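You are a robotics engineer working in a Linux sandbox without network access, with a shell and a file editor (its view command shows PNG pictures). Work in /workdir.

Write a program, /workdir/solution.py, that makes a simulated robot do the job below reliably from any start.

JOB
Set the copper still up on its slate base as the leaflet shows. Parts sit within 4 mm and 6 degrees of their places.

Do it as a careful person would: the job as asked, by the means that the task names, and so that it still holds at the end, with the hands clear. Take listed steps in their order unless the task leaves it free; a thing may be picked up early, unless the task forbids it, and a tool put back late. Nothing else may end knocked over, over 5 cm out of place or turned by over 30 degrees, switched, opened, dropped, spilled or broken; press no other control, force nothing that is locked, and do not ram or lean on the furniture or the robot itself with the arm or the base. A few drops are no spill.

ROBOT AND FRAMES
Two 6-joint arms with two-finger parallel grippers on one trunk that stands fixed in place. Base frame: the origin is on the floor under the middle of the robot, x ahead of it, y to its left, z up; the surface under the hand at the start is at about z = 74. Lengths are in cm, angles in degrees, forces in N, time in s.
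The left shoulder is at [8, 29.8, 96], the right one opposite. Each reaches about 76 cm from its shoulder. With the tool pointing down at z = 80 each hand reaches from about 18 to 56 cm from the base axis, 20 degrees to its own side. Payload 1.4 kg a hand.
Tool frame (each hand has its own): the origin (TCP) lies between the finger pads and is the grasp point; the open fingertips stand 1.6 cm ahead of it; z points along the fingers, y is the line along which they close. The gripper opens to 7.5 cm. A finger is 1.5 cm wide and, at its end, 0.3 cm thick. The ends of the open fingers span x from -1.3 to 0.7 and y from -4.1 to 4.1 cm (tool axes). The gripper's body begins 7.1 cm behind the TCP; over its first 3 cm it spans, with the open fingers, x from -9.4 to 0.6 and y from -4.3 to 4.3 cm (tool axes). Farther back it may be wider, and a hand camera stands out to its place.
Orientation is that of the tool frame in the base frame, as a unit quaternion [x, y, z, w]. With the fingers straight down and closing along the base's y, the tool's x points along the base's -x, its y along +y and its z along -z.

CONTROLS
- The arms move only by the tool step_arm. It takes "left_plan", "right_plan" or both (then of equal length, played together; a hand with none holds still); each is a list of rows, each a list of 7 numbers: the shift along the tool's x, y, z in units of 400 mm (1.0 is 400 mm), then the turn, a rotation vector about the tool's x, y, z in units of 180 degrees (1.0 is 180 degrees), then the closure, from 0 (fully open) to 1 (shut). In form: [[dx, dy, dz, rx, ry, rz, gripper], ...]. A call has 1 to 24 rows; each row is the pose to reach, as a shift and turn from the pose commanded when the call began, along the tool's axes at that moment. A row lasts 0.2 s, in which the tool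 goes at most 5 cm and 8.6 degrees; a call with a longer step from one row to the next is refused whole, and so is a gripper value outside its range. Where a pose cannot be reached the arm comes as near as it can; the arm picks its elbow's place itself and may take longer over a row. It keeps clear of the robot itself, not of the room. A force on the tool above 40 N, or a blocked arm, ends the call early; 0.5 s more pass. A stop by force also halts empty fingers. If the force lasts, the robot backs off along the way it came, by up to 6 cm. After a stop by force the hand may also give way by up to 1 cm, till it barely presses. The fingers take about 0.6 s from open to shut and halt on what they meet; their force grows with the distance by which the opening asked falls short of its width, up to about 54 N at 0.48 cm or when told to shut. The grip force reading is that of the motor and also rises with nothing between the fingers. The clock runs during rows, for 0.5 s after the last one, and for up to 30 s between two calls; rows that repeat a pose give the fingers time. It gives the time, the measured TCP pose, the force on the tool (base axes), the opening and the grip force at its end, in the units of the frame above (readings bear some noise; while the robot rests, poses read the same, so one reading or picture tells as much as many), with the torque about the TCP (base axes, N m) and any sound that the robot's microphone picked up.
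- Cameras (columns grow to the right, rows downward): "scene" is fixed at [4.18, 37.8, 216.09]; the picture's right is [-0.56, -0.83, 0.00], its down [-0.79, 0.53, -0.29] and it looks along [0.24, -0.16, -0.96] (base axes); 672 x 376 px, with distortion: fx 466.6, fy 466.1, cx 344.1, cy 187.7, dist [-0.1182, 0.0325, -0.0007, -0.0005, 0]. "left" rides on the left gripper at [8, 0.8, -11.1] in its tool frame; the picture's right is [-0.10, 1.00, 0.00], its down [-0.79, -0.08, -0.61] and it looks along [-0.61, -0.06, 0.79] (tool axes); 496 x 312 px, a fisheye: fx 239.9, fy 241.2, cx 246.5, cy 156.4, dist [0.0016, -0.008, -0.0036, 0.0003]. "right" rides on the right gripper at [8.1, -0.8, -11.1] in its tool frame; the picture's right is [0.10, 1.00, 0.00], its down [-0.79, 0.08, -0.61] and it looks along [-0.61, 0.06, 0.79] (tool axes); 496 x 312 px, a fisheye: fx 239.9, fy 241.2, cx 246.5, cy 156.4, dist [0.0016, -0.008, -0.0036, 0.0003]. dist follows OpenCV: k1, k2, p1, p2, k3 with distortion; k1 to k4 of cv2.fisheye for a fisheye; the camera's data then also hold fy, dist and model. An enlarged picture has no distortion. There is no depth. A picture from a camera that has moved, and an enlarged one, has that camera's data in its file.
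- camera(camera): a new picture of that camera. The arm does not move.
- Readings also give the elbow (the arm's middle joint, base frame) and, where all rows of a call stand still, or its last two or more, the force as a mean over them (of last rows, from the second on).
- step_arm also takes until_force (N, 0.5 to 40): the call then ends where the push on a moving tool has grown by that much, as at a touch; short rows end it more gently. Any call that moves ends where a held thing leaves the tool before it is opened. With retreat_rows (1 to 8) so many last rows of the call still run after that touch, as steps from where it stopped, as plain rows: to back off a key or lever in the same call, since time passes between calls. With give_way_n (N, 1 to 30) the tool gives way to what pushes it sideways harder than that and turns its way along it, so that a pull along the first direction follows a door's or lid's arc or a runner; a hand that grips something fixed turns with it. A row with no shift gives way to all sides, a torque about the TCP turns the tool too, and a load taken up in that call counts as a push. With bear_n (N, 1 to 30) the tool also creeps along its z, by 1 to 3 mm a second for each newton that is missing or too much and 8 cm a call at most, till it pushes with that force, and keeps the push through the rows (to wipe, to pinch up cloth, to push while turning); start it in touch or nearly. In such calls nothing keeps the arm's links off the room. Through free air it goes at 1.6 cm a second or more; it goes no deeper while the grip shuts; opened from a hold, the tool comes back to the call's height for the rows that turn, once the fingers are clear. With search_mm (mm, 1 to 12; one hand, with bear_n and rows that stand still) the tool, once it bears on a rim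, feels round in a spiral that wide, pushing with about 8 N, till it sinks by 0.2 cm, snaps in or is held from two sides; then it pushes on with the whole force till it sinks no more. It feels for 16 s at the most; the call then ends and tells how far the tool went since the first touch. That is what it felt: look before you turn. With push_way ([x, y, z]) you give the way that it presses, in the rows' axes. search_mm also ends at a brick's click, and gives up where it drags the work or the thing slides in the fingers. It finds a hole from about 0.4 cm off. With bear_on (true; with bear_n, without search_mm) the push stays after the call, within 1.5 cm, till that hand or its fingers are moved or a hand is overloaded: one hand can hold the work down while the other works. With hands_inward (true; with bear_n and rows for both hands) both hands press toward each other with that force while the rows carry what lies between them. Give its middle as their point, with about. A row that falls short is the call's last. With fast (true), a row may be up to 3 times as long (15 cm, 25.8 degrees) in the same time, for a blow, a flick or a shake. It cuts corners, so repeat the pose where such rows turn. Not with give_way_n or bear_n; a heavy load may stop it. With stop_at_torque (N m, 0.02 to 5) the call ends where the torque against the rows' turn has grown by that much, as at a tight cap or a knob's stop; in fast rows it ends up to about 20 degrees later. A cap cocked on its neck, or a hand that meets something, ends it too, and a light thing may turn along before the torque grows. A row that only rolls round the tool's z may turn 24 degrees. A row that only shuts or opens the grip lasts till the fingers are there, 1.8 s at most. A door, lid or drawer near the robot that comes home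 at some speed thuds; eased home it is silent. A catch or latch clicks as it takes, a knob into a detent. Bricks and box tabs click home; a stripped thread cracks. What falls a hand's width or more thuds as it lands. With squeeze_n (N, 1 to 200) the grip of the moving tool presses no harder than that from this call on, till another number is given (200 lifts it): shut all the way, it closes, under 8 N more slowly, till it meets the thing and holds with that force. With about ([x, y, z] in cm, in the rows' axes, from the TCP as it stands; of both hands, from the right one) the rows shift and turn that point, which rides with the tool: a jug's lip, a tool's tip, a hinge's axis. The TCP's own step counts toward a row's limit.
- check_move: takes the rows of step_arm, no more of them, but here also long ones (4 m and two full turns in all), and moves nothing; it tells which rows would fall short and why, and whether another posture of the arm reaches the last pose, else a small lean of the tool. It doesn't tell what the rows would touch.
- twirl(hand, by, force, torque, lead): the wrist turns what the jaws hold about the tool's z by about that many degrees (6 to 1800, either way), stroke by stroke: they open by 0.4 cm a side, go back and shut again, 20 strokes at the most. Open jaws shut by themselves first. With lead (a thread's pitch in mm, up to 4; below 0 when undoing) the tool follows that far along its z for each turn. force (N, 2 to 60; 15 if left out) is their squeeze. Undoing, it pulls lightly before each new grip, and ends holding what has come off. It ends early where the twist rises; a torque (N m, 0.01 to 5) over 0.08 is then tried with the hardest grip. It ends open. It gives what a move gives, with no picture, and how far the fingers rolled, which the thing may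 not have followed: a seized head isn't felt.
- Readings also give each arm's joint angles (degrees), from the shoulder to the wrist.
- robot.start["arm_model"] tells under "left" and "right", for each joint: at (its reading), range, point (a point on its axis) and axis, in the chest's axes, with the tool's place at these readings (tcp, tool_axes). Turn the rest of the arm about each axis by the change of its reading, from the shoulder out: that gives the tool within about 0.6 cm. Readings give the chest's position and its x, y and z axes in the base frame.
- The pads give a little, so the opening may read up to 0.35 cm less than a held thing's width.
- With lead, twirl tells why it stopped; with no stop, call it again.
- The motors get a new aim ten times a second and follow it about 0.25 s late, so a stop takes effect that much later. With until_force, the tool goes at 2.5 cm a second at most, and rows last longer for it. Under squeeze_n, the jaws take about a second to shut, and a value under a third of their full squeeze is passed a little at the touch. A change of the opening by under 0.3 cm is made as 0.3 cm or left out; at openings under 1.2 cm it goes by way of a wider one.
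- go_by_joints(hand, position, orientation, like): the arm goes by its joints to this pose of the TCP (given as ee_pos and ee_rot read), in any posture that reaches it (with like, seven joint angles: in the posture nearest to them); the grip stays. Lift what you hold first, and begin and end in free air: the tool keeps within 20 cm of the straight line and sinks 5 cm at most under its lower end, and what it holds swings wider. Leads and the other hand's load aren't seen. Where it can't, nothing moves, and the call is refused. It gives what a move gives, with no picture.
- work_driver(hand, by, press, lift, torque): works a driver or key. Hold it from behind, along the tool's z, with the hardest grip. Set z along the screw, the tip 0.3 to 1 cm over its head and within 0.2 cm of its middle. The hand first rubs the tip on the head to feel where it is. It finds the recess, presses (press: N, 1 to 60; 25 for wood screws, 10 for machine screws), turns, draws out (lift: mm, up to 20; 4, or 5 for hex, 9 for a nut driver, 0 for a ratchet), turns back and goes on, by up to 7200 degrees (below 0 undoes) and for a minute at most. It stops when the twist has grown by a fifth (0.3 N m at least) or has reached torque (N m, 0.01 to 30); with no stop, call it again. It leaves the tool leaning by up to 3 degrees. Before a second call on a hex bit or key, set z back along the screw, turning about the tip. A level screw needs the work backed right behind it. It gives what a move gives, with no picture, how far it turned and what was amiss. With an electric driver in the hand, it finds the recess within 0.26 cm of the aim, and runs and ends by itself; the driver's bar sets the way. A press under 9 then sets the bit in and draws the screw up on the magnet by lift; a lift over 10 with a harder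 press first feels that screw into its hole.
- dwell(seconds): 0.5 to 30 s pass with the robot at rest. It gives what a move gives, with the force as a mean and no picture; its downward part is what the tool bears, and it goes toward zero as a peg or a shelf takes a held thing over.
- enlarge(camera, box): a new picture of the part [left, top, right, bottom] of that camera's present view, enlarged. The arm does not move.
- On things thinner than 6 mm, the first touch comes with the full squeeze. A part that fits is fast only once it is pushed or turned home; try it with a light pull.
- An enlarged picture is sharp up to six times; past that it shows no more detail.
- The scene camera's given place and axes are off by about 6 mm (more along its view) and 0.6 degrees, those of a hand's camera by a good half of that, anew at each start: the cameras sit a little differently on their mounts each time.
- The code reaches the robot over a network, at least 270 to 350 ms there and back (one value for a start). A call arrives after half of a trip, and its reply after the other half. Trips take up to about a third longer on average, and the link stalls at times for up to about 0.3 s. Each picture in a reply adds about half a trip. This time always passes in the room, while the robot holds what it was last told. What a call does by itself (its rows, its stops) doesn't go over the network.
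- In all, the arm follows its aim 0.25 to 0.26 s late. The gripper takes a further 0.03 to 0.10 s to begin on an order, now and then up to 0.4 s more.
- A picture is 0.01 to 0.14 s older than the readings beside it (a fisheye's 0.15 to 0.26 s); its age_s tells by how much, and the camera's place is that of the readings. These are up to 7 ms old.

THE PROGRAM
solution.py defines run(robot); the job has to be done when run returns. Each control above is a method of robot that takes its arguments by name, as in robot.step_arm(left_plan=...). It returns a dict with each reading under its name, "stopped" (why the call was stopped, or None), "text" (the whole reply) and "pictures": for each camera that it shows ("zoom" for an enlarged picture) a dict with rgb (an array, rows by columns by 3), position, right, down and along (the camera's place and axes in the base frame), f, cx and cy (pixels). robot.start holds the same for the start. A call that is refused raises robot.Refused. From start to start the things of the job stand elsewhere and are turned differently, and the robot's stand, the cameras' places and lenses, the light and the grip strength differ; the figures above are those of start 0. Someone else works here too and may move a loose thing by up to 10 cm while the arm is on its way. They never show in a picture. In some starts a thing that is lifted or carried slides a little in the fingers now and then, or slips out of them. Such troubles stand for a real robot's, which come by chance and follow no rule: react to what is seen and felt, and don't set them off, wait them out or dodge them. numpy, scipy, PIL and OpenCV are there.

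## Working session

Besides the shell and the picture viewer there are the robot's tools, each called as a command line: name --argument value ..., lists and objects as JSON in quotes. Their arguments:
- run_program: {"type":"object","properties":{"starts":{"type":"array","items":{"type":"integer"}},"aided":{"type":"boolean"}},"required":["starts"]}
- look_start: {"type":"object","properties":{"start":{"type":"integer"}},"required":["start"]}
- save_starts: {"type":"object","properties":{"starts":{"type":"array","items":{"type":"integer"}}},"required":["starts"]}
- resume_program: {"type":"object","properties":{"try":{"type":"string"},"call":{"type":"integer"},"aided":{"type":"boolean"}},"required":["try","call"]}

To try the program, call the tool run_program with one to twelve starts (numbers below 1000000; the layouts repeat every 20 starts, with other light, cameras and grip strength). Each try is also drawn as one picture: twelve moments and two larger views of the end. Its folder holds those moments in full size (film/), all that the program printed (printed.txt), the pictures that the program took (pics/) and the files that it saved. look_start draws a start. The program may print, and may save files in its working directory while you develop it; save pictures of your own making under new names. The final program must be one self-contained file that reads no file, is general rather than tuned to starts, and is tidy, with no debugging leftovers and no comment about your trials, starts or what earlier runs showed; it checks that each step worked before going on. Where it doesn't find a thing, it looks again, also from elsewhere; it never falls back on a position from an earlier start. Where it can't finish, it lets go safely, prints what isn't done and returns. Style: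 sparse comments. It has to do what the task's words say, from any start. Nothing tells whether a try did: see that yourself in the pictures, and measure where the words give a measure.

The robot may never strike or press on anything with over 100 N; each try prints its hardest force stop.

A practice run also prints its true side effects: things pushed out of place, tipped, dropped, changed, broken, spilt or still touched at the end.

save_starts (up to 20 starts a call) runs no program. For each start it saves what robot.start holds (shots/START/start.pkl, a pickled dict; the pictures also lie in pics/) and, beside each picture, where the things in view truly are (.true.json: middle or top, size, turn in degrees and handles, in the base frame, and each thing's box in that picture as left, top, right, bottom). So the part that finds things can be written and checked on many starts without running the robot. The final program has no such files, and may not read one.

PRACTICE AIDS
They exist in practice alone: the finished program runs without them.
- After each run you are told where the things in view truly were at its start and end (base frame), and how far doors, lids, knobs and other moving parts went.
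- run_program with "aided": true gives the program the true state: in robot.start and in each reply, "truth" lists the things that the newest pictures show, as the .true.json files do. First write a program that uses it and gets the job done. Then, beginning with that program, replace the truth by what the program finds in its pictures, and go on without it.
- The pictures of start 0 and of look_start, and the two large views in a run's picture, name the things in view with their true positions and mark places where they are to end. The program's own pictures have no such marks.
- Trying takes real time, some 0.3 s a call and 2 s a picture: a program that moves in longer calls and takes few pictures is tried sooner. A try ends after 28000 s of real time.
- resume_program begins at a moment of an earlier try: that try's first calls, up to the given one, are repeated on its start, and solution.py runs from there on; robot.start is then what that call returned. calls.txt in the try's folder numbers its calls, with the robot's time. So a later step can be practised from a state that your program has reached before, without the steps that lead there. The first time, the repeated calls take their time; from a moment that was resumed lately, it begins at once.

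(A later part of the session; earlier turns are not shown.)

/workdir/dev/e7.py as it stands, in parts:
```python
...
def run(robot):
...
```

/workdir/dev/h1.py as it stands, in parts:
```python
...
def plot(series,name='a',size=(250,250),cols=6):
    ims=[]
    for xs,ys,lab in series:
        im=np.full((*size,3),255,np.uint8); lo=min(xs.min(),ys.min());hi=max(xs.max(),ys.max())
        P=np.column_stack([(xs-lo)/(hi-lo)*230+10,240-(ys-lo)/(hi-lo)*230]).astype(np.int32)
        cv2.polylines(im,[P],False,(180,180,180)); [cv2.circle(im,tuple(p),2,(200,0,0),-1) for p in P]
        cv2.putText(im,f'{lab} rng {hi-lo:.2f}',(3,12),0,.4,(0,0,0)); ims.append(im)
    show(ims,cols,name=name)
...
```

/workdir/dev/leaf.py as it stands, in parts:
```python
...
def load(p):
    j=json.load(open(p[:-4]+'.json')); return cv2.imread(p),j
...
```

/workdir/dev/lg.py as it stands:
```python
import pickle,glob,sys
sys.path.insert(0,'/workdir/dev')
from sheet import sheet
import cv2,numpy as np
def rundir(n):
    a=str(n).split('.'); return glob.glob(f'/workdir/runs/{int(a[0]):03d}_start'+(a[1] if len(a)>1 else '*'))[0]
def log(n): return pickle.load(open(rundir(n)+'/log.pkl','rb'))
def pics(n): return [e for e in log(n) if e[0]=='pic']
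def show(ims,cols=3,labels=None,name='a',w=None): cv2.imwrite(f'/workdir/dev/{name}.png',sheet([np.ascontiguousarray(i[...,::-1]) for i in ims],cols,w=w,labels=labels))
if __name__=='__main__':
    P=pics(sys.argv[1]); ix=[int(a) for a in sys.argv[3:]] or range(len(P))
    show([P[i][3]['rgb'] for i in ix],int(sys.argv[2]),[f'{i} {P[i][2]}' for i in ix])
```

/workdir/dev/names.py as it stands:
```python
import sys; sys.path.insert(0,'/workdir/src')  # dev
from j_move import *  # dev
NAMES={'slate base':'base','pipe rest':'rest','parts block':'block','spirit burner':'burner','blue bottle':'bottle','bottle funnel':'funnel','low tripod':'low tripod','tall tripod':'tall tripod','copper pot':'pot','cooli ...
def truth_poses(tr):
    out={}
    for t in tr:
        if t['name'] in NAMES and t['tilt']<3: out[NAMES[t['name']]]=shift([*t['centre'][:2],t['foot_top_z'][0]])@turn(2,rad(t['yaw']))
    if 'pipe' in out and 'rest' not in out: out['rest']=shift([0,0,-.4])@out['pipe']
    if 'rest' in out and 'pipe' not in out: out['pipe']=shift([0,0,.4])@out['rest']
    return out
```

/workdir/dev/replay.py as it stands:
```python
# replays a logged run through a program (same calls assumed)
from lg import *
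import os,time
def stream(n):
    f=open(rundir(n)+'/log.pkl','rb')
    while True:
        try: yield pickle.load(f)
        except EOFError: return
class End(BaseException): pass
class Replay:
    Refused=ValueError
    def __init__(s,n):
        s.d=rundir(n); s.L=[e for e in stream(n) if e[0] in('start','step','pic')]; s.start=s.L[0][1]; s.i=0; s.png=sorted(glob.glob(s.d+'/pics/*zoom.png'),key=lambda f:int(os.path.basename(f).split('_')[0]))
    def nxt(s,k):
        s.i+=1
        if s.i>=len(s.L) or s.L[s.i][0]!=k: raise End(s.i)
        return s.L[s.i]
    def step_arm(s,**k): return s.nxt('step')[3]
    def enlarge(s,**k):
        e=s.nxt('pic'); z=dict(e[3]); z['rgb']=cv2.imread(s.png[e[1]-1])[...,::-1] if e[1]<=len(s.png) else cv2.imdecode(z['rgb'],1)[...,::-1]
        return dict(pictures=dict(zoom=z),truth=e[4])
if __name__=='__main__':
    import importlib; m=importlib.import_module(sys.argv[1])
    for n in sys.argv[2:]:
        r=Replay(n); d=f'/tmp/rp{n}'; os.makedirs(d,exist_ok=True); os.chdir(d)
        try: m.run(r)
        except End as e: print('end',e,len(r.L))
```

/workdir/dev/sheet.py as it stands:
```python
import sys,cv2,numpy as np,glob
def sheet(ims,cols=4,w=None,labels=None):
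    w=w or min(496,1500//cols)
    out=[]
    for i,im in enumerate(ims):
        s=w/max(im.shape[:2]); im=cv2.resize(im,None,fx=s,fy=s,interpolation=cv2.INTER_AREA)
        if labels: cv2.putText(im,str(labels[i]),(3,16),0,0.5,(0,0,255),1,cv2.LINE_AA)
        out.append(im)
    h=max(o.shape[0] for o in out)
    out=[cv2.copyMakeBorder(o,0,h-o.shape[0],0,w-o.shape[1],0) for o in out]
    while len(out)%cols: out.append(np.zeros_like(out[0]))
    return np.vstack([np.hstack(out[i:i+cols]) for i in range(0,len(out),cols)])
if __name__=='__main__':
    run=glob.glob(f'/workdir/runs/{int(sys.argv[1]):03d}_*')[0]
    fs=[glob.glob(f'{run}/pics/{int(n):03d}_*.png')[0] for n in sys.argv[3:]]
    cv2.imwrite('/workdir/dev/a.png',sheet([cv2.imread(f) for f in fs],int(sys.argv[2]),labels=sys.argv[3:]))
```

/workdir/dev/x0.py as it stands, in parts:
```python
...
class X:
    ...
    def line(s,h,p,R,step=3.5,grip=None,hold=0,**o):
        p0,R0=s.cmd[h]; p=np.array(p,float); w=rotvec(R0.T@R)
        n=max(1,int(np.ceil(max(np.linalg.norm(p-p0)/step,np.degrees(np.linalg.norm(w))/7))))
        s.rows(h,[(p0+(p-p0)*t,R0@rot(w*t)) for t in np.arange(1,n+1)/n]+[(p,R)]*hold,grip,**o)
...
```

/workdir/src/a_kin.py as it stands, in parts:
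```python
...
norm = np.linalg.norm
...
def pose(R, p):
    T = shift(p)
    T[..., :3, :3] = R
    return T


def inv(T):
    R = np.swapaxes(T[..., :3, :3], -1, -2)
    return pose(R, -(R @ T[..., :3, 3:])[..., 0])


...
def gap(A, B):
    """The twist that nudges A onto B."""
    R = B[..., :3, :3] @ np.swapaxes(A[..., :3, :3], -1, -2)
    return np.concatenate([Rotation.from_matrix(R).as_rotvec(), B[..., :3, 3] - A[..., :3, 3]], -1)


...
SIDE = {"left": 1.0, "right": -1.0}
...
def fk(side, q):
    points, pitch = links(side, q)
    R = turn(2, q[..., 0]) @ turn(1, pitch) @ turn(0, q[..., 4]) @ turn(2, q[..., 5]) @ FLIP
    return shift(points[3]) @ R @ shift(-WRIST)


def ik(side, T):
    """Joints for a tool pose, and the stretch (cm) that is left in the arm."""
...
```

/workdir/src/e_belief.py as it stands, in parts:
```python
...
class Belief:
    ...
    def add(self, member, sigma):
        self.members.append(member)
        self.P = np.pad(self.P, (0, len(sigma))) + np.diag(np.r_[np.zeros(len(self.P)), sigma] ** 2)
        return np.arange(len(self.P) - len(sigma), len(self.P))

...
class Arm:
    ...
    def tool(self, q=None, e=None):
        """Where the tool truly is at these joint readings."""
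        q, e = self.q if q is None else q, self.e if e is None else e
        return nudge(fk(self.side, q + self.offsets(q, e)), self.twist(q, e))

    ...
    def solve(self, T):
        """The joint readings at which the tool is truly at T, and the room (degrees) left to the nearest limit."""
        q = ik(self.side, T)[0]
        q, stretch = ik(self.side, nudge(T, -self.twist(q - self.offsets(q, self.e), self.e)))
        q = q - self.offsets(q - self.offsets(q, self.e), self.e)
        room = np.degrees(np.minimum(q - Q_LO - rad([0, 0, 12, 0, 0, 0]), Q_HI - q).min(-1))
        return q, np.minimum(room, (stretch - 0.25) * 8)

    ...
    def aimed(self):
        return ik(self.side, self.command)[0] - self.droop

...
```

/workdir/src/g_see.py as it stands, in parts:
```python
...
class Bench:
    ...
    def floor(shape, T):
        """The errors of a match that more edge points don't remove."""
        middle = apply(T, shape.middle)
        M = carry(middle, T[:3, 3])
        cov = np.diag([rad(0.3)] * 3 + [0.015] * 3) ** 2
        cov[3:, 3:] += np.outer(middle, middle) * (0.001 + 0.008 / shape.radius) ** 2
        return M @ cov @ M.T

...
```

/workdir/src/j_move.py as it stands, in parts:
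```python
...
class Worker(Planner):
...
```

```bash
cd /workdir/dev; cat > t.py <<'EOF'
from replay import *
for n in ('14.7','14.9','14.2'):
    last={}
    for e in stream(n):
        if e[0]=='pic' and e[4]:
            for t in e[4]: last[t['name']]=t
    print(n)
    for k,t in last.items(): print('  ',k,t['centre'],t['foot_top_z'],t['tilt'],[x for x in t if x not in('name','centre','foot_top_z','tilt','yaw','size','box')] if n=='14.7' else '')
EOF
python3 t.py | head -40
```

```text
14.7
   slate base [52.9, 2.6, 75.2] [74.0, 76.5] 0 []
   spirit burner [50.8, 8.8, 77.6] [75.8, 79.4] 0 []
   low tripod [50.8, 8.7, 78.5] [75.8, 81.2] 0 []
   copper pot [50.8, 8.7, 83.8] [80.5, 87.1] 0 []
   steam plate [50.8, 8.6, 87.1] [85.7, 88.4] 0 []
   copper column [50.8, 8.6, 89.2] [86.3, 92.1] 0 []
   lavender basket [50.9, 8.5, 91.1] [88.9, 93.4] 0 []
   copper dome [42.3, 42.8, 76.9] [74.0, 79.8] 0 []
   blue bottle [55.0, -3.5, 78.5] [75.8, 81.3] 0 []
   bottle funnel [55.1, -3.5, 81.8] [80.2, 83.5] 0 []
   tall tripod [55.0, -3.6, 80.7] [75.8, 85.6] 0 []
   cooling bucket [55.0, -3.6, 88.4] [84.9, 91.9] 0 []
   cooling coil [55.1, -3.6, 88.9] [84.0, 93.8] 0 []
   swan-neck pipe [34.5, 1.4, 78.0] [74.4, 81.6] 0 []
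   dial thermometer [70.1, -11.4, 75.3] [74.0, 76.7] 0 []
   parts block [34.0, -25.0, 75.0] [74.0, 76.0] 0 []
   pipe rest [34.5, 1.4, 76.3] [74.0, 78.7] 0 []
   leaflet [81.4, 34.6, 87.3] [74.0, 100.5] 0 []
14.9
   slate base [43.2, -1.3, 75.2] [74.0, 76.5] 0 
   spirit burner [42.1, 5.2, 77.6] [75.8, 79.4] 0 
   low tripod [42.2, 5.0, 78.5] [75.8, 81.2] 0 
   copper pot [42.3, 5.0, 83.8] [80.5, 87.1] 0 
   steam plate [42.3, 5.0, 87.1] [85.7, 88.4] 0 
   copper column [42.2, 5.0, 89.2] [86.3, 92.1] 0 
   lavender basket [42.3, 4.9, 91.1] [88.9, 93.4] 0 
   copper dome [36.3, 31.9, 76.9] [74.0, 79.8] 0 
   blue bottle [44.2, -7.7, 78.5] [75.8, 81.3] 0 
   bottle funnel [44.3, -7.6, 81.8] [80.2, 83.5] 0 
   tall tripod [44.2, -7.8, 80.7] [75.8, 85.6] 0 
   cooling bucket [44.3, -7.9, 88.4] [84.9, 91.9] 0 
   cooling coil [44.3, -8.0, 88.9] [84.0, 93.8] 0 
   swan-neck pipe [30.4, 3.0, 78.0] [74.4, 81.6] 0 
   dial thermometer [52.5, -47.0, 75.3] [74.0, 76.7] 0 
   parts block [29.0, -30.0, 75.0] [74.0, 76.0] 0 
   pipe rest [30.4, 3.0, 76.3] [74.0, 78.7] 0 
   leaflet [73.6, 21.1, 87.3] [74.0, 100.5] 0 
14.2
   slate base [51.0, -6.7, 75.2] [74.0, 76.5] 0 
```

View /workdir/runs/014_start7/film.png

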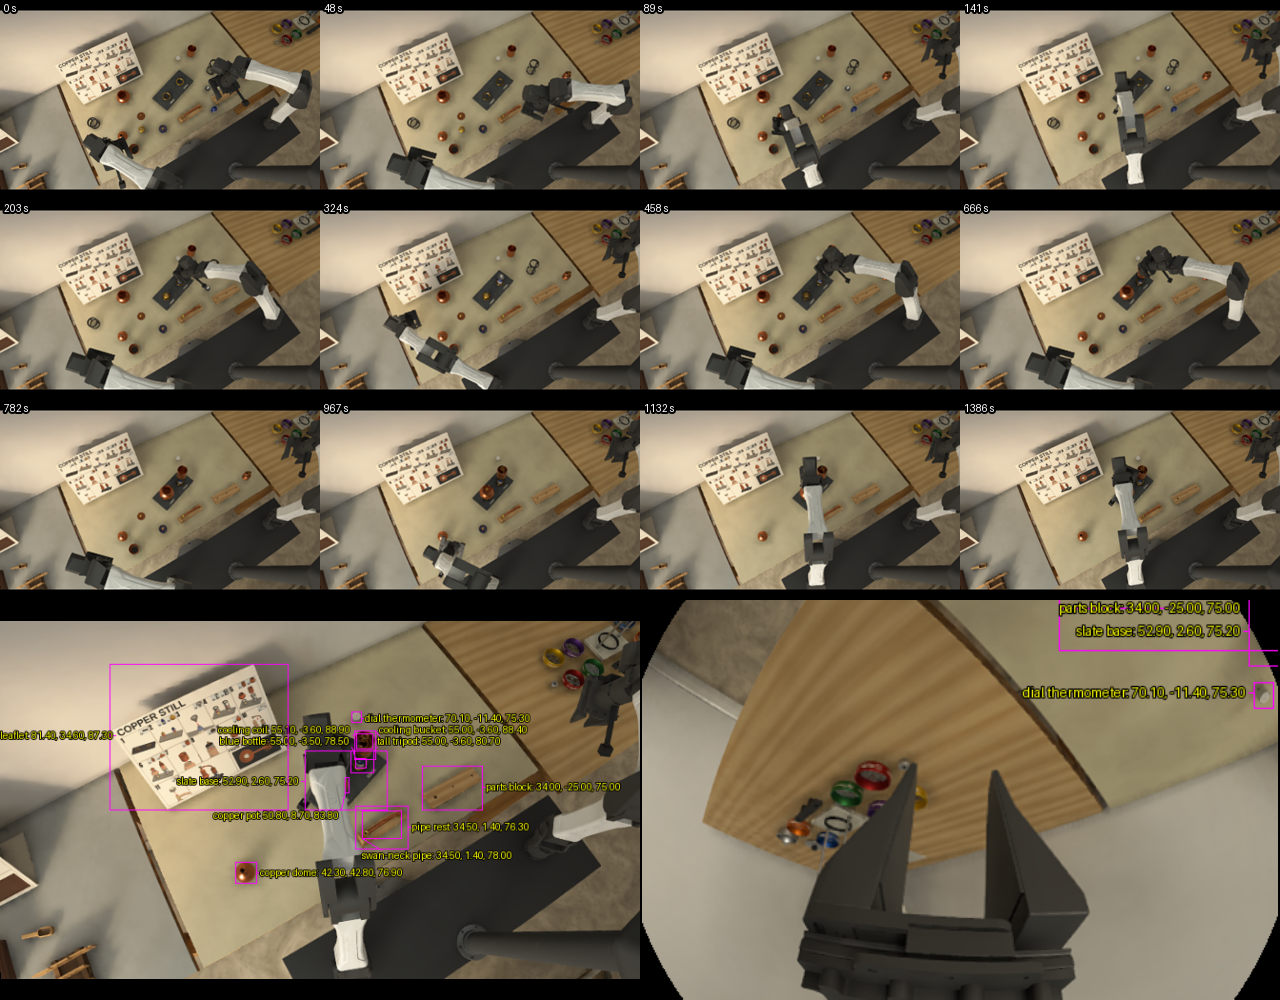

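```bash
cd /workdir/dev; (timeout 500 python3 replay.py e7 14.1 &  timeout 500 python3 replay.py e7 14.2; wait); for s in 1 2 9; do echo == $s; grep -E "PICK|placed|LOST|STOP" /tmp/rp14.$s/log.txt | cut -c1-70 | tr '\n' ';' | sed 's/  */ /g'; echo; done; awk '/PLACE bucket/{f++} f==1' /tmp/rp14.7/log.txt | head -30; python3 - <<'EOF'
import json,glob
S={}
for k in range(20):
  for f in glob.glob(f'/workdir/shots/{k}/pics/*.true.json'):
    j=json.load(open(f)); j=j if isinstance(j,list) else j['things']
    for t in j: S.setdefault(t['name'],set()).add(str(t['size']))
for k,v in S.items(): print(k,list(v)[:3])
EOF
```

```text
failed basket
failed basket
== 1
PICK burner left tilt 35 t=73 c38 cpu 3; placed burner 0.14 0.02 0.66;PICK burner left tilt 35 t=127 c64 cpu 4; placed burner 0.14 -0.08 0.38;PICK bottle right tilt 40 t=195 c98 cpu 5; placed bottle 0.01 -0.06 0.26;PICK funnel right tilt 35 t=257 c123 cpu 6; placed funnel 0.28 -0.19 0.43;PICK low tripod left tilt 40 t=328 c158 cpu 7; placed low tripod 0.11 0.01 0.17;PICK tall tripod right tilt 45 t=415 c198 cpu 9; placed tall tripod 0.02 0.04 0.15;PICK pot left tilt 45 t=524 c251 cpu 12; placed pot 0.13 -0.18 0.36;PICK bucket right tilt 50 t=621 c299 cpu 14;LOST the tall tripod is not where it was;PICK bucket right tilt 45 t=699 c338 cpu 16; placed bucket 0.09 -0.06 0.07;PICK steam plate left tilt 45 t=764 c371 cpu 17; placed steam plate 0.20 0.13 0.24;PICK coil right tilt 50 t=874 c422 cpu 19; placed coil 0.12 0.04 0.63;PICK column left tilt 50 t=990 c477 cpu 22; placed column 0.04 0.08 0.17;PICK basket left tilt 40 t=1078 c519 cpu 23; placed basket 0.10 0.90 0.78;PICK basket left tilt 45 t=1166 c560 cpu 25; placed basket 0.24 0.89 0.46;PICK basket left tilt 45 t=1236 c594 cpu 27; placed basket 0.18 0.89 0.41;PICK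 basket left tilt 45 t=1304 c628 cpu 29; placed basket 0.26 0.85 0.64;PICK basket left tilt 45 t=1370 c660 cpu 31;LOST the column is not where it was;
== 2
PICK burner right tilt 35 t=72 c38 cpu 3; placed burner 0.10 -0.13 0.59;PICK bottle right tilt 35 t=151 c75 cpu 4; placed bottle 0.07 -0.06 0.28;PICK funnel right tilt 35 t=227 c114 cpu 5; placed funnel 0.30 -0.23 1.96;PICK low tripod right tilt 35 t=296 c148 cpu 7; placed low tripod 0.13 0.05 0.10;PICK tall tripod right tilt 35 t=380 c189 cpu 9; placed tall tripod 0.05 0.06 0.20;PICK pot left tilt 40 t=473 c235 cpu 12;LOST the pot is not where it was;PICK pot left tilt 35 t=486 c241 cpu 12; placed pot 0.27 -0.08 0.30;PICK bucket right tilt 45 t=567 c281 cpu 15; placed bucket 0.04 -0.14 0.08;PICK steam plate left tilt 35 t=657 c325 cpu 16; placed steam plate 0.13 0.17 0.37;PICK coil right tilt 50 t=735 c361 cpu 18; placed coil 0.11 0.06 0.71;PICK column left tilt 50 t=847 c414 cpu 20; placed column 0.05 0.09 0.23;PICK basket left tilt 40 t=923 c450 cpu 22; placed basket 0.09 0.84 0.58;PICK basket left tilt 40 t=1002 c487 cpu 23;STOPPED out of reach; placed basket 0.15 0.01 0.29;PICK basket left tilt 50 t=1106 c538 cpu 26; placed basket 0.06 0.13 0.08;PICK basket left tilt 50 t=1161 c565 cpu 27;LOST the column is not where it was;
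== 9
PICK burner left tilt 30 t=67 c38 cpu 2; placed burner 0.05 -0.09 0.28;PICK bottle right tilt 35 t=134 c71 cpu 4; placed bottle 0.09 -0.05 0.15;PICK funnel right tilt 35 t=224 c115 cpu 5; placed funnel 0.24 -0.16 0.26;PICK low tripod left tilt 35 t=303 c156 cpu 7;LOST the low tripod is not where it was;PICK low tripod left tilt 35 t=316 c162 cpu 7; placed low tripod 0.11 0.04 0.03;PICK tall tripod right tilt 35 t=395 c202 cpu 9; placed tall tripod 0.12 0.06 0.17;PICK pot left tilt 35 t=496 c252 cpu 12; placed pot 0.37 -0.06 0.36;PICK pot left tilt 35 t=578 c294 cpu 15; placed pot 0.17 -0.24 0.54;PICK bucket right tilt 40 t=641 c329 cpu 17; placed bucket 0.51 0.31 1.87;PICK bucket right tilt 35 t=720 c368 cpu 19; placed bucket 0.09 -0.01 0.23;PICK steam plate left tilt 40 t=784 c403 cpu 21; placed steam plate 0.07 0.15 0.46;PICK coil right tilt 35 t=855 c435 cpu 22; placed coil 0.10 0.06 0.55;PICK column right tilt 35 t=974 c495 cpu 26; placed column 0.05 0.11 0.31;PICK basket left tilt 45 t=1050 c535 cpu 27; placed basket 0.16 0.85 0.56;PICK basket left tilt 35 t=1140 c579 cpu 29; placed basket 0.19 0.91 0.38;PICK basket left tilt 35 t=1217 c619 cpu 32; placed basket 0.15 0.86 0.55;PICK basket left tilt 35 t=1286 c655 cpu 34; placed basket 0.19 0.90 0.47;PICK basket left tilt 35 t=1360 c693 cpu 36; placed basket 0.15 0.89 0.60;
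PLACE bucket right on tall tripod t=657 c335
   p142 c338 base:100 tall t:68 bucket:71
   p143 c340 base:100 tall t:69 bucket:72
     offset 0.57 1.56 0.87
   p144 c342 base:99 tall t:69 bucket:71
     offset 0.32 1.53 0.62
   p145 c344 base:100 tall t:68 bucket:72
     offset 0.28 1.64 0.54
   p146 c346 base:98 tall t:67 bucket:71
     offset 0.24 0.96 0.42
   p147 c348 base:96 tall t:67 bucket:71
     offset 0.27 0.94 0.27
   p148 c350 base:92 tall t:70 bucket:73
     offset 0.05 1.07 0.28
   p149 c352 base:98 tall t:66 bucket:74
     offset 0.04 0.40 0.45
   p150 c354 base:99 tall t:66 bucket:74
     offset 0.04 0.11 0.37
   p151 c358 bucket:82
   p152 c359 bucket:82
LOST the tall tripod is not where it was
     plan bucket 0.29
PICK bucket right tilt 40 t=701 c360 cpu 17
   p154 c363 base:100 tall t:69 bucket:81
   p155 c365 tall t:87 bucket:83
   p156 c367 base:100 tall t:65 bucket:76
     appr -0.02 -0.02 -0.36
   p157 c369 base:100 tall t:65 bucket:76
     appr 0.02 0.03 -0.16
   p158 c371 base:100 tall t:65 bucket:77
slate base ['[26.0, 12.0, 2.5]']
spirit burner ['[3.6, 3.6, 3.6]']
low tripod ['[5.9, 5.9, 5.4]']
copper pot ['[8.6, 8.6, 6.6]']
steam plate ['[4.9, 4.9, 2.7]']
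copper column ['[5.7, 5.7, 5.8]']
lavender basket ['[4.9, 4.9, 4.5]']
copper dome ['[5.9, 5.9, 5.8]']
blue bottle ['[3.2, 3.2, 5.5]']
bottle funnel ['[3.7, 3.7, 3.3]']
tall tripod ['[5.9, 5.9, 9.8]']
cooling bucket ['[5.7, 5.7, 7.0]']
cooling coil ['[4.7, 4.7, 9.8]']
swan-neck pipe ['[14.7, 1.7, 7.2]']
dial thermometer ['[3.2, 3.2, 2.7]']
parts block ['[19.0, 5.6, 2.0]']
pipe rest ['[17.0, 4.4, 4.7]']
```

```bash
cd /tmp; awk '/PICK burner/{f++} f==1' rp14.1/log.txt | head -34 | tr '\n' ';' | sed 's/  */ /g'; echo; echo; awk '/PICK pot/{f++} f==1' rp14.9/log.txt | tr '\n' ';' | sed 's/  */ /g'; echo; echo;  awk '/PICK bucket/{f++} f==1' rp14.9/log.txt | tr '\n' ';' | sed 's/  */ /g'; echo; echo; awk '/PICK basket/{f++} f>=2' rp14.2/log.txt | tr '\n' ';' | sed 's/  */ /g'
```

```text
PICK burner left tilt 35 t=73 c38 cpu 3; p19 c41 burner:78; p20 c43 burner:70; appr -0.02 -0.06 0.11; closed 3.50 3.60; p21 c47 burner:72;PLACE burner left on None t=94 c47; p22 c50 burner:73; p23 c52 burner:71; offset 0.15 1.16 0.41; p24 c54 burner:70; offset 0.32 0.12 0.58; p25 c56 burner:71; offset 0.17 0.49 0.27; p26 c58 burner:70; offset 0.02 0.23 0.07; p27 c60 burner:71; offset 0.11 0.18 0.21; p28 c64 burner:77; placed burner 0.14 0.02 0.66; plan burner 2.92;

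PICK pot left tilt 35 t=496 c252 cpu 12; p107 c258 pot:75; p108 c260 pot:75; p109 c262 pot:75; appr -0.10 0.11 -0.13; p110 c264 pot:74; appr -0.08 0.06 -0.03; closed 5.65 5.70; p111 c268 pot:72;PLACE pot left on low tripod t=531 c268; p112 c270 base:80 low tr:58 pot:74; p113 c272 base:80 low tr:57 pot:75; offset 0.84 1.20 1.53; p114 c274 base:81 low tr:60 pot:74; offset 0.48 1.61 0.95; p115 c276 base:83 low tr:58 pot:74; offset 0.23 1.72 0.44; p116 c278 base:81 low tr:62 pot:74; offset 0.15 1.00 0.20; p117 c280 base:85 low tr:62 pot:74; offset 0.09 1.05 0.37; p118 c282 base:86 low tr:62 pot:74; offset 0.11 1.05 0.18; p119 c284 base:83 low tr:61 pot:74; offset 0.08 1.01 0.04; p120 c286 base:83 low tr:63 pot:74; offset 0.09 0.93 0.13; p121 c288 base:80 low tr:60 pot:73; offset 0.10 0.33 0.46; p122 c290 base:80 low tr:57 pot:74; offset 0.15 0.07 0.18; p123 c294 base:57 pot:79; placed pot 0.37 -0.06 0.36; plan pot 0.00;

PICK bucket right tilt 40 t=641 c329 cpu 17; p139 c334 bucket:73; p140 c336 bucket:77; p141 c338 bucket:75; appr -0.12 0.12 0.21; p142 c340 bucket:75; appr 0.05 0.09 0.10; closed 5.63 5.60; p143 c344 bucket:74;PLACE bucket right on tall tripod t=675 c344; p144 c346 base:83 tall t:65 bucket:71; p145 c348 base:90 tall t:63 bucket:71; offset 0.56 1.46 1.00; p146 c350 base:89 tall t:64 bucket:71; offset 0.40 1.51 0.74; p147 c352 base:87 tall t:64 bucket:72; offset 0.19 1.65 0.34; p148 c354 base:93 tall t:64 bucket:72; offset 0.13 0.89 0.05; p149 c356 base:84 tall t:64 bucket:71; offset 0.31 1.00 0.14; p150 c358 base:89 tall t:64 bucket:73; offset 0.24 0.98 0.08; p151 c360 base:91 tall t:63 bucket:74; offset 0.17 1.01 0.14; p152 c362 base:89 tall t:64 bucket:71; offset 0.27 0.98 0.36; p153 c364 base:78 tall t:58(47) bucket:74; offset 0.13 -0.07 0.83; p154 c368 tall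 t:66(40) bucket:79; placed bucket 0.51 0.31 1.87; plan bucket 0.00;

PICK basket left tilt 40 t=1002 c487 cpu 23; p205 c490 base:97 pot:62 column:69 basket:66; p206 c492 pot:67 column:70 basket:62; appr -0.09 0.00 -0.11; closed 1.18 1.30; p207 c497 basket:67;PLACE basket left on column t=1024 c497; p208 c499 base:88 column:60 basket:66; p209 c501 base:83 pot:64 column:69 basket:67; offset 0.20 4.68 0.82; p210 c503 base:95 pot:61 column:67 basket:68; offset 0.16 5.26 0.30; p211 c505 base:94 pot:63 column:69 basket:67; offset 0.05 4.72 0.10; p212 c507 base:97 pot:61 column:74 basket:67; offset 0.79 4.13 2.31; p213 c509 base:91 column:77(15) basket:64; offset 0.83 4.04 9.95; p214 c511 base:96 column:79(12) basket:65; offset 0.72 3.96 14.11;STOPPED out of reach;PLACE basket left on None t=1054 c511; p215 c514 basket:60; p216 c516 basket:67; offset 1.04 0.02 1.57; p217 c518 basket:68; offset 0.84 0.24 1.55; p218 c520 basket:65; offset 0.36 0.60 0.80; p219 c522 basket:67; offset 0.23 0.84 0.57; p220 c524 basket:66; offset 0.39 0.80 0.73; p221 c526 basket:65; offset 0.06 0.48 0.32; p222 c528 basket:66; offset 0.05 0.25 0.20; p223 c530 basket:65; offset 0.04 0.30 0.16; p224 c532 basket:64; offset 0.03 0.29 0.99; p225 c534 basket:65; offset 0.13 0.12 0.48; p226 c538 basket:73; placed basket 0.15 0.01 0.29; plan basket 3.78;PICK basket left tilt 50 t=1106 c538 cpu 26; p227 c541 basket:66; p228 c543 basket:69; appr -0.08 -0.01 -0.27; p229 c545 basket:69; appr 0.03 -0.01 -0.00; closed 1.19 1.30; p230 c549 basket:70;PLACE basket left on None t=1129 c549; p231 c551 basket:70; p232 c553 basket:69; offset 0.18 1.40 0.20; p233 c555 basket:69; offset 0.19 0.28 0.39; p234 c557 basket:70; offset 0.08 0.33 0.20; p235 c559 basket:70; offset 0.03 0.38 0.17; p236 c561 basket:71; offset 0.06 0.14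 0.06; p237 c565 basket:72; placed basket 0.06 0.13 0.08; plan basket 3.79;PICK basket left tilt 50 t=1161 c565 cpu 27; p238 c568 basket:66; p239 c570 basket:69; appr -0.23 -0.03 -0.15; p240 c572 basket:71; appr 0.03 -0.05 0.07; closed 1.18 1.30; p241 c576 basket:73;PLACE basket left on column t=1183 c576; p242 c579 base:96 column:7 basket:69; p243 c581 base:96 column:10 basket:70; offset 0.09 4.80 0.80; p244 c583 column:10 basket:71; p245 c584 column:8 basket:70;LOST the column is not where it was;
```

```bash
cd /workdir/dev; cat > an1.py <<'EOF'
from replay import *
import e7,e_belief,j_move
from j_move import *
D=[]
g0=Arm.glide
def glide(s,goal,speed=.35):
    q0=s.q.copy(); a0=s.aimed.copy(); dr=s.droop.copy(); Q=s.solve(goal)[0]
    g0(s,goal,speed)
    D.append(dict(arm=s.name,q0=q0,a0=a0,Q=Q,q=s.q.copy(),droop=dr,goal=goal,T=s.tool(),load=s.load and s.load.name,n=s.robot.n,e=s.e.copy()))
Arm.glide=glide
w0=Worker.watch
def watch(s,arm,part,site,margin=1.):
    def rel(): return (inv(site.world)@part.world if part.holder else inv(part.world)@arm.tool())
    A=rel(); r=w0(s,arm,part,site,margin); B=rel()
    if D and D[-1]['n']==s.arms[0].robot.n-1:
        R=(site.world if part.holder else part.world)[:3,:3]; g=gap(A,B); D[-1]['inn']=np.r_[R@g[:3],R@g[3:]]; D[-1]['e2']=arm.e.copy()
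    return r
Worker.watch=watch
n=sys.argv[1]; r=Replay(n); d=f'/tmp/rp{n}'; os.chdir(d); e7.run(r); pickle.dump(D,open(f'/tmp/an{n}.pkl','wb'))
EOF
(python3 an1.py 14.1 & python3 an1.py 14.2; wait; python3 an1.py 14.7 & python3 an1.py 14.9; wait); cat > an2.py <<'EOF'
from names import *
import pickle
np.set_printoptions(precision=2,suppress=True,linewidth=200)
for n in (1,2,7,9):
  D=pickle.load(open(f'/tmp/an14.{n}.pkl','rb'))
  for h in SIDE:
    d=[x for x in D if x['arm']==h and 'inn' in x]
    small=[x for x in d if norm(fk(SIDE[h],x['Q'])[:3,3]-fk(SIDE[h],x['a0'])[:3,3])<1]
    big=[x for x in d if norm(fk(SIDE[h],x['Q'])[:3,3]-fk(SIDE[h],x['a0'])[:3,3])>=1]
    for nm,dd in(('small',small),('big',big)):
        r=np.degrees([x['q']-x['Q'] for x in dd]); raw=np.degrees([x['q']-x['Q']-x['droop'] for x in dd]); e=np.array([x['T'][:3,3]-x['goal'][:3,3] for x in dd]); inn=np.array([x['inn'][3:] for x in dd])
        rs=lambda v:1.48*np.median(np.abs(v-np.median(v,0)),0)
        print(n,h,nm,len(dd),'joint',rs(r),'raw',np.median(raw,0),rs(raw),'tcp',rs(e),'inn',rs(inn))
EOF
python3 an2.py
```

```text
failed basket
failed basket
failed basket
failed basket
1 left small 83 joint [0.06 0.15 0.29 0.31 0.14 0.12] raw [-0.06  0.21  0.18  0.25 -0.02 -0.03] [0.09 0.17 0.28 0.28 0.12 0.12] tcp [0.13 0.06 0.18] inn [0.04 0.06 0.02]
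1 left big 62 joint [0.07 0.28 0.22 0.4  0.18 0.16] raw [-0.02  0.14  0.18  0.18 -0.06 -0.03] [0.06 0.22 0.24 0.39 0.15 0.14] tcp [0.13 0.09 0.28] inn [0.07 0.06 0.03]
1 right small 54 joint [0.06 0.12 0.32 0.29 0.13 0.07] raw [-0.04  0.26  0.21  0.78  0.05 -0.  ] [0.07 0.29 0.29 0.67 0.16 0.1 ] tcp [0.12 0.05 0.21] inn [0.04 0.07 0.02]
1 right big 33 joint [0.05 0.37 0.22 0.38 0.14 0.15] raw [-0.02  0.13  0.21  0.36  0.01 -0.02] [0.06 0.22 0.22 0.56 0.14 0.15] tcp [0.17 0.1  0.39] inn [0.04 0.07 0.07]
2 left small 48 joint [0.07 0.15 0.26 0.32 0.12 0.1 ] raw [-0.01  0.21  0.29  0.19 -0.05  0.07] [0.09 0.26 0.42 0.42 0.11 0.1 ] tcp [0.13 0.07 0.16] inn [0.03 0.05 0.02]
2 left big 36 joint [0.05 0.29 0.4  0.37 0.15 0.14] raw [ 0.02  0.06  0.25  0.03 -0.1   0.05] [0.07 0.13 0.36 0.3  0.15 0.1 ] tcp [0.18 0.08 0.34] inn [0.06 0.07 0.05]
2 right small 73 joint [0.08 0.17 0.23 0.26 0.13 0.1 ] raw [-0.03  0.3   0.19  0.37  0.03 -0.02] [0.1  0.32 0.23 0.4  0.19 0.09] tcp [0.08 0.07 0.11] inn [0.04 0.05 0.02]
2 right big 36 joint [0.05 0.27 0.26 0.41 0.14 0.07] raw [-0.02  0.29  0.24  0.23  0.08 -0.01] [0.08 0.19 0.18 0.36 0.22 0.08] tcp [0.17 0.06 0.24] inn [0.05 0.04 0.09]
7 left small 68 joint [0.07 0.15 0.27 0.23 0.16 0.13] raw [-0.01  0.18  0.19  0.33  0.06 -0.02] [0.08 0.25 0.34 0.34 0.17 0.1 ] tcp [0.13 0.07 0.2 ] inn [0.02 0.05 0.02]
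7 left big 61 joint [0.06 0.29 0.3  0.38 0.2  0.12] raw [ 0.01  0.15  0.17  0.25  0.11 -0.05] [0.07 0.22 0.3  0.27 0.24 0.13] tcp [0.12 0.1  0.3 ] inn [0.04 0.05 0.03]
7 right small 73 joint [0.06 0.19 0.25 0.28 0.1  0.11] raw [-0.05  0.38  0.06  0.72  0.08  0.1 ] [0.07 0.27 0.26 0.47 0.13 0.12] tcp [0.09 0.07 0.16] inn [0.04 0.04 0.02]
7 right big 32 joint [0.05 0.28 0.28 0.41 0.2  0.11] raw [-0.06  0.36  0.08  0.38  0.07  0.13] [0.07 0.22 0.27 0.6  0.16 0.14] tcp [0.16 0.07 0.43] inn [0.05 0.07 0.03]
9 left small 78 joint [0.08 0.18 0.26 0.22 0.18 0.14] raw [-0.03  0.2   0.26  0.22 -0.01 -0.  ] [0.08 0.3  0.32 0.27 0.18 0.12] tcp [0.11 0.08 0.13] inn [0.05 0.05 0.02]
9 left big 57 joint [0.11 0.21 0.27 0.36 0.14 0.1 ] raw [-0.03  0.12  0.23  0.15 -0.    0.01] [0.07 0.2  0.24 0.3  0.18 0.1 ] tcp [0.14 0.14 0.26] inn [0.08 0.09 0.04]
9 right small 75 joint [0.09 0.16 0.21 0.31 0.18 0.12] raw [ 0.05  0.13  0.43  0.36 -0.12 -0.01] [0.11 0.22 0.35 0.36 0.18 0.13] tcp [0.11 0.05 0.1 ] inn [0.09 0.07 0.02]
9 right big 40 joint [0.08 0.2  0.31 0.3  0.19 0.16] raw [ 0.06  0.12  0.28  0.18 -0.09 -0.02] [0.08 0.15 0.32 0.38 0.18 0.12] tcp [0.16 0.12 0.31] inn [0.1  0.08 0.06]
```

```bash
cd /workdir/dev; ls ../runs; for f in e2 e3 e4; do echo "# $f"; cat $f.py | cut -c1-220; done | head -120
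```

```text
002_start0
003_start3
004_start0
005_start0
006_start0
006_start21
007_start0
008_start0
009_start0
010_start0
011_start6
012_start0
012_start21
012_start42
013_start0
013_start1
013_start10
013_start12
013_start2
013_start9
014_start1
014_start2
014_start7
014_start9
# e2
def run(robot):
    x=X(robot); h='left'
    for p,R in (([52,15,90],tool_rot(np.radians(-10),np.radians(35))),([40,12,88],tool_rot(np.radians(-50),np.radians(10)))):
        x.joint(h,p,R); q,_=ik(h,np.array(p,float),R)
        sc=np.radians([0.3,1,1,0.7,0.6,0.6])
        x.log.append(('mark','loop'))
        for a in list(np.arange(0,2.01,.1))+list(np.arange(2,-2.01,-.2))+list(np.arange(-2,2.01,.4)):
            x.rows(h,[fk(h,q+sc*a*[1,1,-1,1,1,1])])
        x.log.append(('mark','rand'))
        rng=np.random.default_rng(0)
        for i in range(25):
            x.rows(h,[fk(h,q+sc*rng.uniform(-2,2,6))]*(1+2*(i%2)))
    x.save()
# e3
def run(robot):
    x=X(robot); T={t['name']:t for t in robot.start['truth']}
    b=T['slate base']; u=np.array([np.cos(np.radians(b['yaw'])),np.sin(np.radians(b['yaw'])),0])
    T['heat']={'centre':b['centre']-6.5*u+[0,0,.6],'size':[5,5,1]}; T['cool']={'centre':b['centre']+6.5*u+[0,0,.6],'size':[5,5,1]}
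    E={'left':(rot(np.radians([4.5,2.1,-2.1])),np.array([0,.4,-.9])),'right':(rot(np.radians([-.4,-2.2,.3])),np.array([-.2,.3,-.1]))}
    rng=np.random.default_rng(1)
    for h in ('left','right'):
        home=x.cmd[h]
        for el0 in (75,42,20):
          for n,t in sorted(T.items(),key=lambda a:a[1]['centre'][1]):
            B=np.array(t['centre'])
            if (B[1]>5)!=(h=='left') or n in('slate base','parts block'): continue
            az=np.arctan2(B[1]-30*SIDE[h],B[0]-6); best=None
            for k in range(3000):
                hd=az+np.radians(rng.uniform(-100,100)); tl=np.radians(rng.uniform(-10,55))
                d=rng.uniform(16,45); el=np.radians(el0+rng.uniform(-3,3)); ha=hd+np.radians(rng.uniform(-30,30))
                R=tool_rot(hd,tl)
                cam=B-d*np.array([np.cos(ha)*np.cos(el),np.sin(ha)*np.cos(el),-np.sin(el)])
                p=cam-R@[8,0.8*SIDE[h],-11.1]
                v=R.T@(B-cam); v=np.array([[-.1*SIDE[h],1,0],[-.79,-.08*SIDE[h],-.61],[-.61,-.06*SIDE[h],.79]])@v
                rad=np.linalg.norm(t['size'][::2])/2/d
                ay=np.arctan2(v[1],v[2]); 
                if v[2]<0 or ay>-rad-0.1 or ay<-0.62 or abs(v[0]/v[2])>.5: continue
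                q,sl=ik(h,p,R)
                if p[2]<87.5 or cam[2]<86.5 or sl<1 or (q<Q_LO+.05).any() or (q>Q_HI-.05).any() or p[1]*SIDE[h]<-10 or p[0]>62 or min(cam[0],p[0])<20: continue
                if n=='swan-neck pipe' and el0<70 and abs(np.sin(ha-np.radians(t['yaw'])))<.8: continue
                c=d+10*np.abs(q-ik(h,*x.cmd[h])[0]).max()*0.2
                if best is None or c<best[0]: best=(c,p,R,d)
            if best is None: print('none',n,el0); continue
            x.joint(h,best[1],best[2],hold=2)
            p=x.meas(h)[0]
            x.look(h,p+E[h][0].T@(B-p-E[h][1]),np.linalg.norm(t['size'][::2])/2*1.05+.5,(n,el0))
        x.joint(h,*home)
    x.save()
# e4
def run(robot):
    x=X(robot); T={t['name']:t for t in robot.start['truth']}
    b=T['slate base']; u=np.array([np.cos(np.radians(b['yaw'])),np.sin(np.radians(b['yaw'])),0])
    C=b['centre']+7.0*u; h='right'; R=tool_rot(np.radians(15),np.radians(30))
    def rep(s): print(s,x.r[h+'_ee_pos'],x.r[h+'_contact_force'],x.r[h+'_width'],x.r[h+'_joint angles'])
    x.joint(h,[C[0]-2,C[1],90],R)
    x.line(h,[C[0]-.3,C[1],81],R,grip=1,hold=4); rep('above')
    x.line(h,[C[0]-.3,C[1],75],R,step=.5,until_force=8); rep('down');x.zoom(h,[200,110,300,210],'in')
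    p=x.cmd[h][0]
    for k in range(1,9):
        x.line(h,p+[-2*k,-.5*k,-min(k*.5,2)],R,step=.5); rep('drag')
        if x.meas(h)[0][0]<C[0]-8.5: break
    x.zoom(h,[140,40,360,260],'dragged')
    x.line(h,x.meas(h)[0],R);x.line(h,x.cmd[h][0]+[0,0,12],R)
    x.save()
```

```bash
cd /workdir/dev; for r in 004 005 006_start0 007 008 009 010; do d=$(ls -d ../runs/${r}* | head -1); echo $d $(grep -E '^# e[0-9]' $d/solution.py) $(wc -l < $d/calls.txt); done; cat x0.py | cut -c1-200 | head -50; cat e5.py | cut -c1-200 | head -30
```

```text
../runs/004_start0 23
../runs/005_start0 82
../runs/006_start0 158
../runs/007_start0 94
../runs/008_start0 18
../runs/009_start0 25
../runs/010_start0 19
import pickle, os, time
class X:
    def __init__(s, robot):
        s.robot=robot; s.r=robot.start; s.log=[]
        s.cmd={h:s.meas(h) for h in SIDE}; s.grip={h:0.0 for h in SIDE}
    def meas(s,h):
        return np.array(s.r[h+'_ee_pos']), Rotation.from_quat(s.r[h+'_ee_rot']).as_matrix()
    def rows(s,h,poses,grip=None,**o):
        if grip is not None: s.grip[h]=grip
        for k in range(0,len(poses),24):
            p0,R0=s.cmd[h]
            rows=[[*(R0.T@(p-p0)/40),*(rotvec(R0.T@R)/np.pi),s.grip[h]] for p,R in poses[k:k+24]]
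            s.r=s.robot.step_arm(**{h+'_plan':np.array(rows).tolist()},**o)
            s.cmd[h]=poses[k:k+24][-1]
            s.log.append(('move',h,s.cmd[h],{k:v for k,v in s.r.items() if k!='pictures'}))
            if s.r['stopped']: print('STOPPED',s.r['stopped'])
    def line(s,h,p,R,step=3.5,grip=None,hold=0,**o):
        p0,R0=s.cmd[h]; p=np.array(p,float); w=rotvec(R0.T@R)
        n=max(1,int(np.ceil(max(np.linalg.norm(p-p0)/step,np.degrees(np.linalg.norm(w))/7))))
        s.rows(h,[(p0+(p-p0)*t,R0@rot(w*t)) for t in np.arange(1,n+1)/n]+[(p,R)]*hold,grip,**o)
    def joint(s,h,p,R,hold=1):
        q0,_=ik(h,*s.cmd[h]); q1,sl=ik(h,np.array(p,float),R)
        if sl<0.2 or (q1<Q_LO).any() or (q1>Q_HI).any():
            print('unreachable',h,p,np.degrees(q1),sl); return False
        for n in range(1,200):
            P,Rs=fk(h,q0+np.outer(np.arange(n+1)/n,q1-q0))
            if np.linalg.norm(np.diff(P,axis=0),axis=1).max()<4 and max(np.linalg.norm(rotvec(a.T@b)) for a,b in zip(Rs,Rs[1:]))<np.radians(8): break
        s.rows(h,list(zip(P[1:],Rs[1:]))+[(P[-1],Rs[-1])]*hold); return True
    def zoom(s,cam,box,tag=None):
        r=s.robot.enlarge(camera=cam,box=[int(round(b)) for b in box])
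        s.log.append(('pic',cam,tag,r['pictures']['zoom'],{k:v for k,v in s.r.items() if k!='pictures'},r.get('truth'),dict(s.cmd)))
        return r['pictures']['zoom']
    def look(s,h,P,rad,tag=None):
        p,R=s.meas(h); c=s.robot.start['pictures'][h]
        R0=Rotation.from_quat(s.robot.start[h+'_ee_rot']).as_matrix()
        C=np.array([c['right'],c['down'],c['along']])@R0@R.T; o=p+R@R0.T@(c['position']-s.robot.start[h+'_ee_pos'])
        v=C@(np.array(P)-o); d=np.linalg.norm(v); th=np.arctan2(np.hypot(*v[:2]),v[2]); uv=v[:2]/np.hypot(*v[:2])*th*240+[246.5,156.4]
        e=rad/d*240
        b=[max(0,uv[0]-e),max(0,uv[1]-e),min(496,uv[0]+e),min(312,uv[1]+e)]
        if b[2]-b[0]<10 or b[3]-b[1]<10: print('out of view',tag,uv); return
        return s.zoom(h,b,tag)
    def save(s):
        pickle.dump(s.log,open('log.pkl','wb'))
def run(robot):
    x=X(robot); rng=np.random.default_rng(0); D=np.radians
    if abs(robot.start['left_ee_pos'][0]-33.18)<0.01 and abs(robot.start['left_ee_pos'][1]-27.57)<0.01:
        x.joint('right',[36,-22,108],tool_rot(D(70),D(68)))
        for hd,tl,g in ((0,0,0),(0,0,.6),(-90,0,0),(-90,0,.6),(-90,45,0),(60,0,0)):
            x.joint('left',[40,18,96],tool_rot(D(hd),D(tl))); x.rows('left',[x.cmd['left']]*4,grip=g)
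            p,R=x.meas('left'); x.look('right',p+R@[-2,0,-7],17,(hd,tl,g)); x.look('right',p+R@[-2,0,-3],8,(hd,tl,g))
            if hd==0: x.zoom('left',[100,60,400,312],('own',g))
        x.save(); return
    d=D([0.3,1.1,1.0,.7,.6,.6]); out=[]
    def qm(h): return ik(h,*x.meas(h))[0]
    def send(h,Q): x.rows(h,[fk(h,q) for q in Q])
    for h,p,R in (('left',[52,15,95],tool_rot(D(-10),D(35))),('right',[40,-12,92],tool_rot(D(50),D(10)))):
        p=np.array(p,float); x.joint(h,p,R)
        for amp,n,per in ((0,2,2),(.7,6,2),(1.0,6,2),(1.4,6,2),(2,8,2),(1.0,8,4),(1.3,12,4)):
            for i in range(10):
                g=p+rng.uniform(-.6,.6,3); q=ik(h,g,R)[0]
                w=np.array([(1 if (k//(per//2))%2 else -1)*min(1,(n-k)/(n*.7)) for k in range(n)]+[0])
                send(h,q+np.outer(w*amp,d*[1,1,-1,1,1,1]))
                out.append((h,(amp,n,per),x.meas(h)[0]-g,np.degrees(qm(h)-q)))
    pickle.dump(out,open('out.pkl','wb')); x.save()
```

```bash
cd /workdir/dev; ls ../runs/006_start0 ../runs/006_start21 | tr '\n' ' '; cat > t.py <<'EOF'
from lg import *
from names import *
import matplotlib; matplotlib.use('Agg'); import matplotlib.pyplot as plt
fig,ax=plt.subplots(4,6,figsize=(16,10))
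for r,n in enumerate(('6.0','6.21')):
    L=log(n); seg=[]; cur=None
    for e in L:
        if e[0]=='mark':
            if e[1]=='loop': cur=[]; seg.append(cur)
        elif cur is not None and e[0]=='move':
            cur.append((ik(1,pose(e[2][1],e[2][0]))[0],ik(1,pose(Rotation.from_quat(e[3]['left_ee_rot']).as_matrix(),e[3]['left_ee_pos']))[0]))
    for k,s in enumerate(seg):
        a=np.degrees(np.array(s[:78])); a=a-a[0,0]
        for j in range(6):
            ax[2*r+k,j].plot(a[:53,0,j],a[:53,1,j],'.-'); ax[2*r+k,j].plot(a[53:78,0,j],a[53:78,1,j],'r.'); ax[2*r+k,j].grid()
plt.tight_layout(); plt.savefig('a.png',dpi=80)
EOF
rm -f a.png; python3 t.py
```

```text
../runs/006_start0: calls.txt film film.png log.pkl pics printed.txt solution.py  ../runs/006_start21: calls.txt film film.png log.pkl pics printed.txt solution.py Traceback (most recent call last):
  File "/workdir/dev/t.py", line 3, in <module>
    import matplotlib; matplotlib.use('Agg'); import matplotlib.pyplot as plt
    ^^^^^^^^^^^^^^^^^
ModuleNotFoundError: No module named 'matplotlib'
```

```bash
cd /workdir/dev; cat > plot.py <<'EOF'
import numpy as np,cv2
COL=[(200,0,0),(0,0,220),(0,150,0),(0,140,220),(160,0,160),(0,0,0)]
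def plot(series,w=260,h=220,title='',lim=None):
    """series: (x,y,style) with style '.', '-' or '.-'"""
    im=np.full((h,w,3),255,'u1'); X=np.concatenate([s[0] for s in series]); Y=np.concatenate([s[1] for s in series])
    x0,x1,y0,y1=lim or (X.min(),X.max()+1e-9,Y.min(),Y.max()+1e-9)
    f=lambda x,y:(int(30+(x-x0)/(x1-x0)*(w-36)),int(h-16-(y-y0)/(y1-y0)*(h-30)))
    def ticks(a,b):
        st=10**np.floor(np.log10((b-a)/2.5)); st*=[k for k in(1,2,5,10) if (b-a)/(st*k)<=7][0]; return np.arange(np.ceil(a/st),np.floor(b/st)+1)*st
    for t in ticks(x0,x1): cv2.line(im,f(t,y0),f(t,y1),(225,)*3); cv2.putText(im,f'{t:.3g}',(f(t,y0)[0]-8,h-3),0,.33,(0,0,0))
    for t in ticks(y0,y1): cv2.line(im,f(x0,t),f(x1,t),(225,)*3); cv2.putText(im,f'{t:.3g}',(0,f(x0,t)[1]+3),0,.33,(0,0,0))
    for (x,y,s),c in zip(series,COL*9):
        P=[f(a,b) for a,b in zip(x,y)]
        if '-' in s: cv2.polylines(im,[np.array(P)],False,c,1,cv2.LINE_AA)
        if '.' in s: [cv2.circle(im,p,2,c,-1) for p in P]
    cv2.putText(im,title,(34,11),0,.4,(0,0,0)); return im
def grid(ims,cols,name='a'):
    ims=ims+[ims[0]*0+255]*(-len(ims)%cols); cv2.imwrite(f'/workdir/dev/{name}.png',np.vstack([np.hstack(ims[i:i+cols]) for i in range(0,len(ims),cols)]))
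EOF
cat > t.py <<'EOF'
from lg import *
from names import *
from plot import *
ims=[]
for r,n in enumerate(('6.0','6.21')):
    L=log(n); seg=[]; cur=None
    for e in L:
        if e[0]=='mark':
            if e[1]=='loop': cur=[]; seg.append(cur)
        elif cur is not None and e[0]=='move':
            cur.append((ik(1,pose(e[2][1],e[2][0]))[0],ik(1,pose(Rotation.from_quat(e[3]['left_ee_rot']).as_matrix(),e[3]['left_ee_pos']))[0]))
    for k,s in enumerate(seg):
        a=np.degrees(np.array(s[:78])); a=a-a[0,0]
        for j in range(6): ims.append(plot([(a[:53,0,j],a[:53,1,j],'.-'),(a[53:78,0,j],a[53:78,1,j],'.')],220,200,f'{n} {k} j{j}'))
grid(ims,6)
EOF
rm -f a.png; python3 t.py
```

```text
(no output)
```

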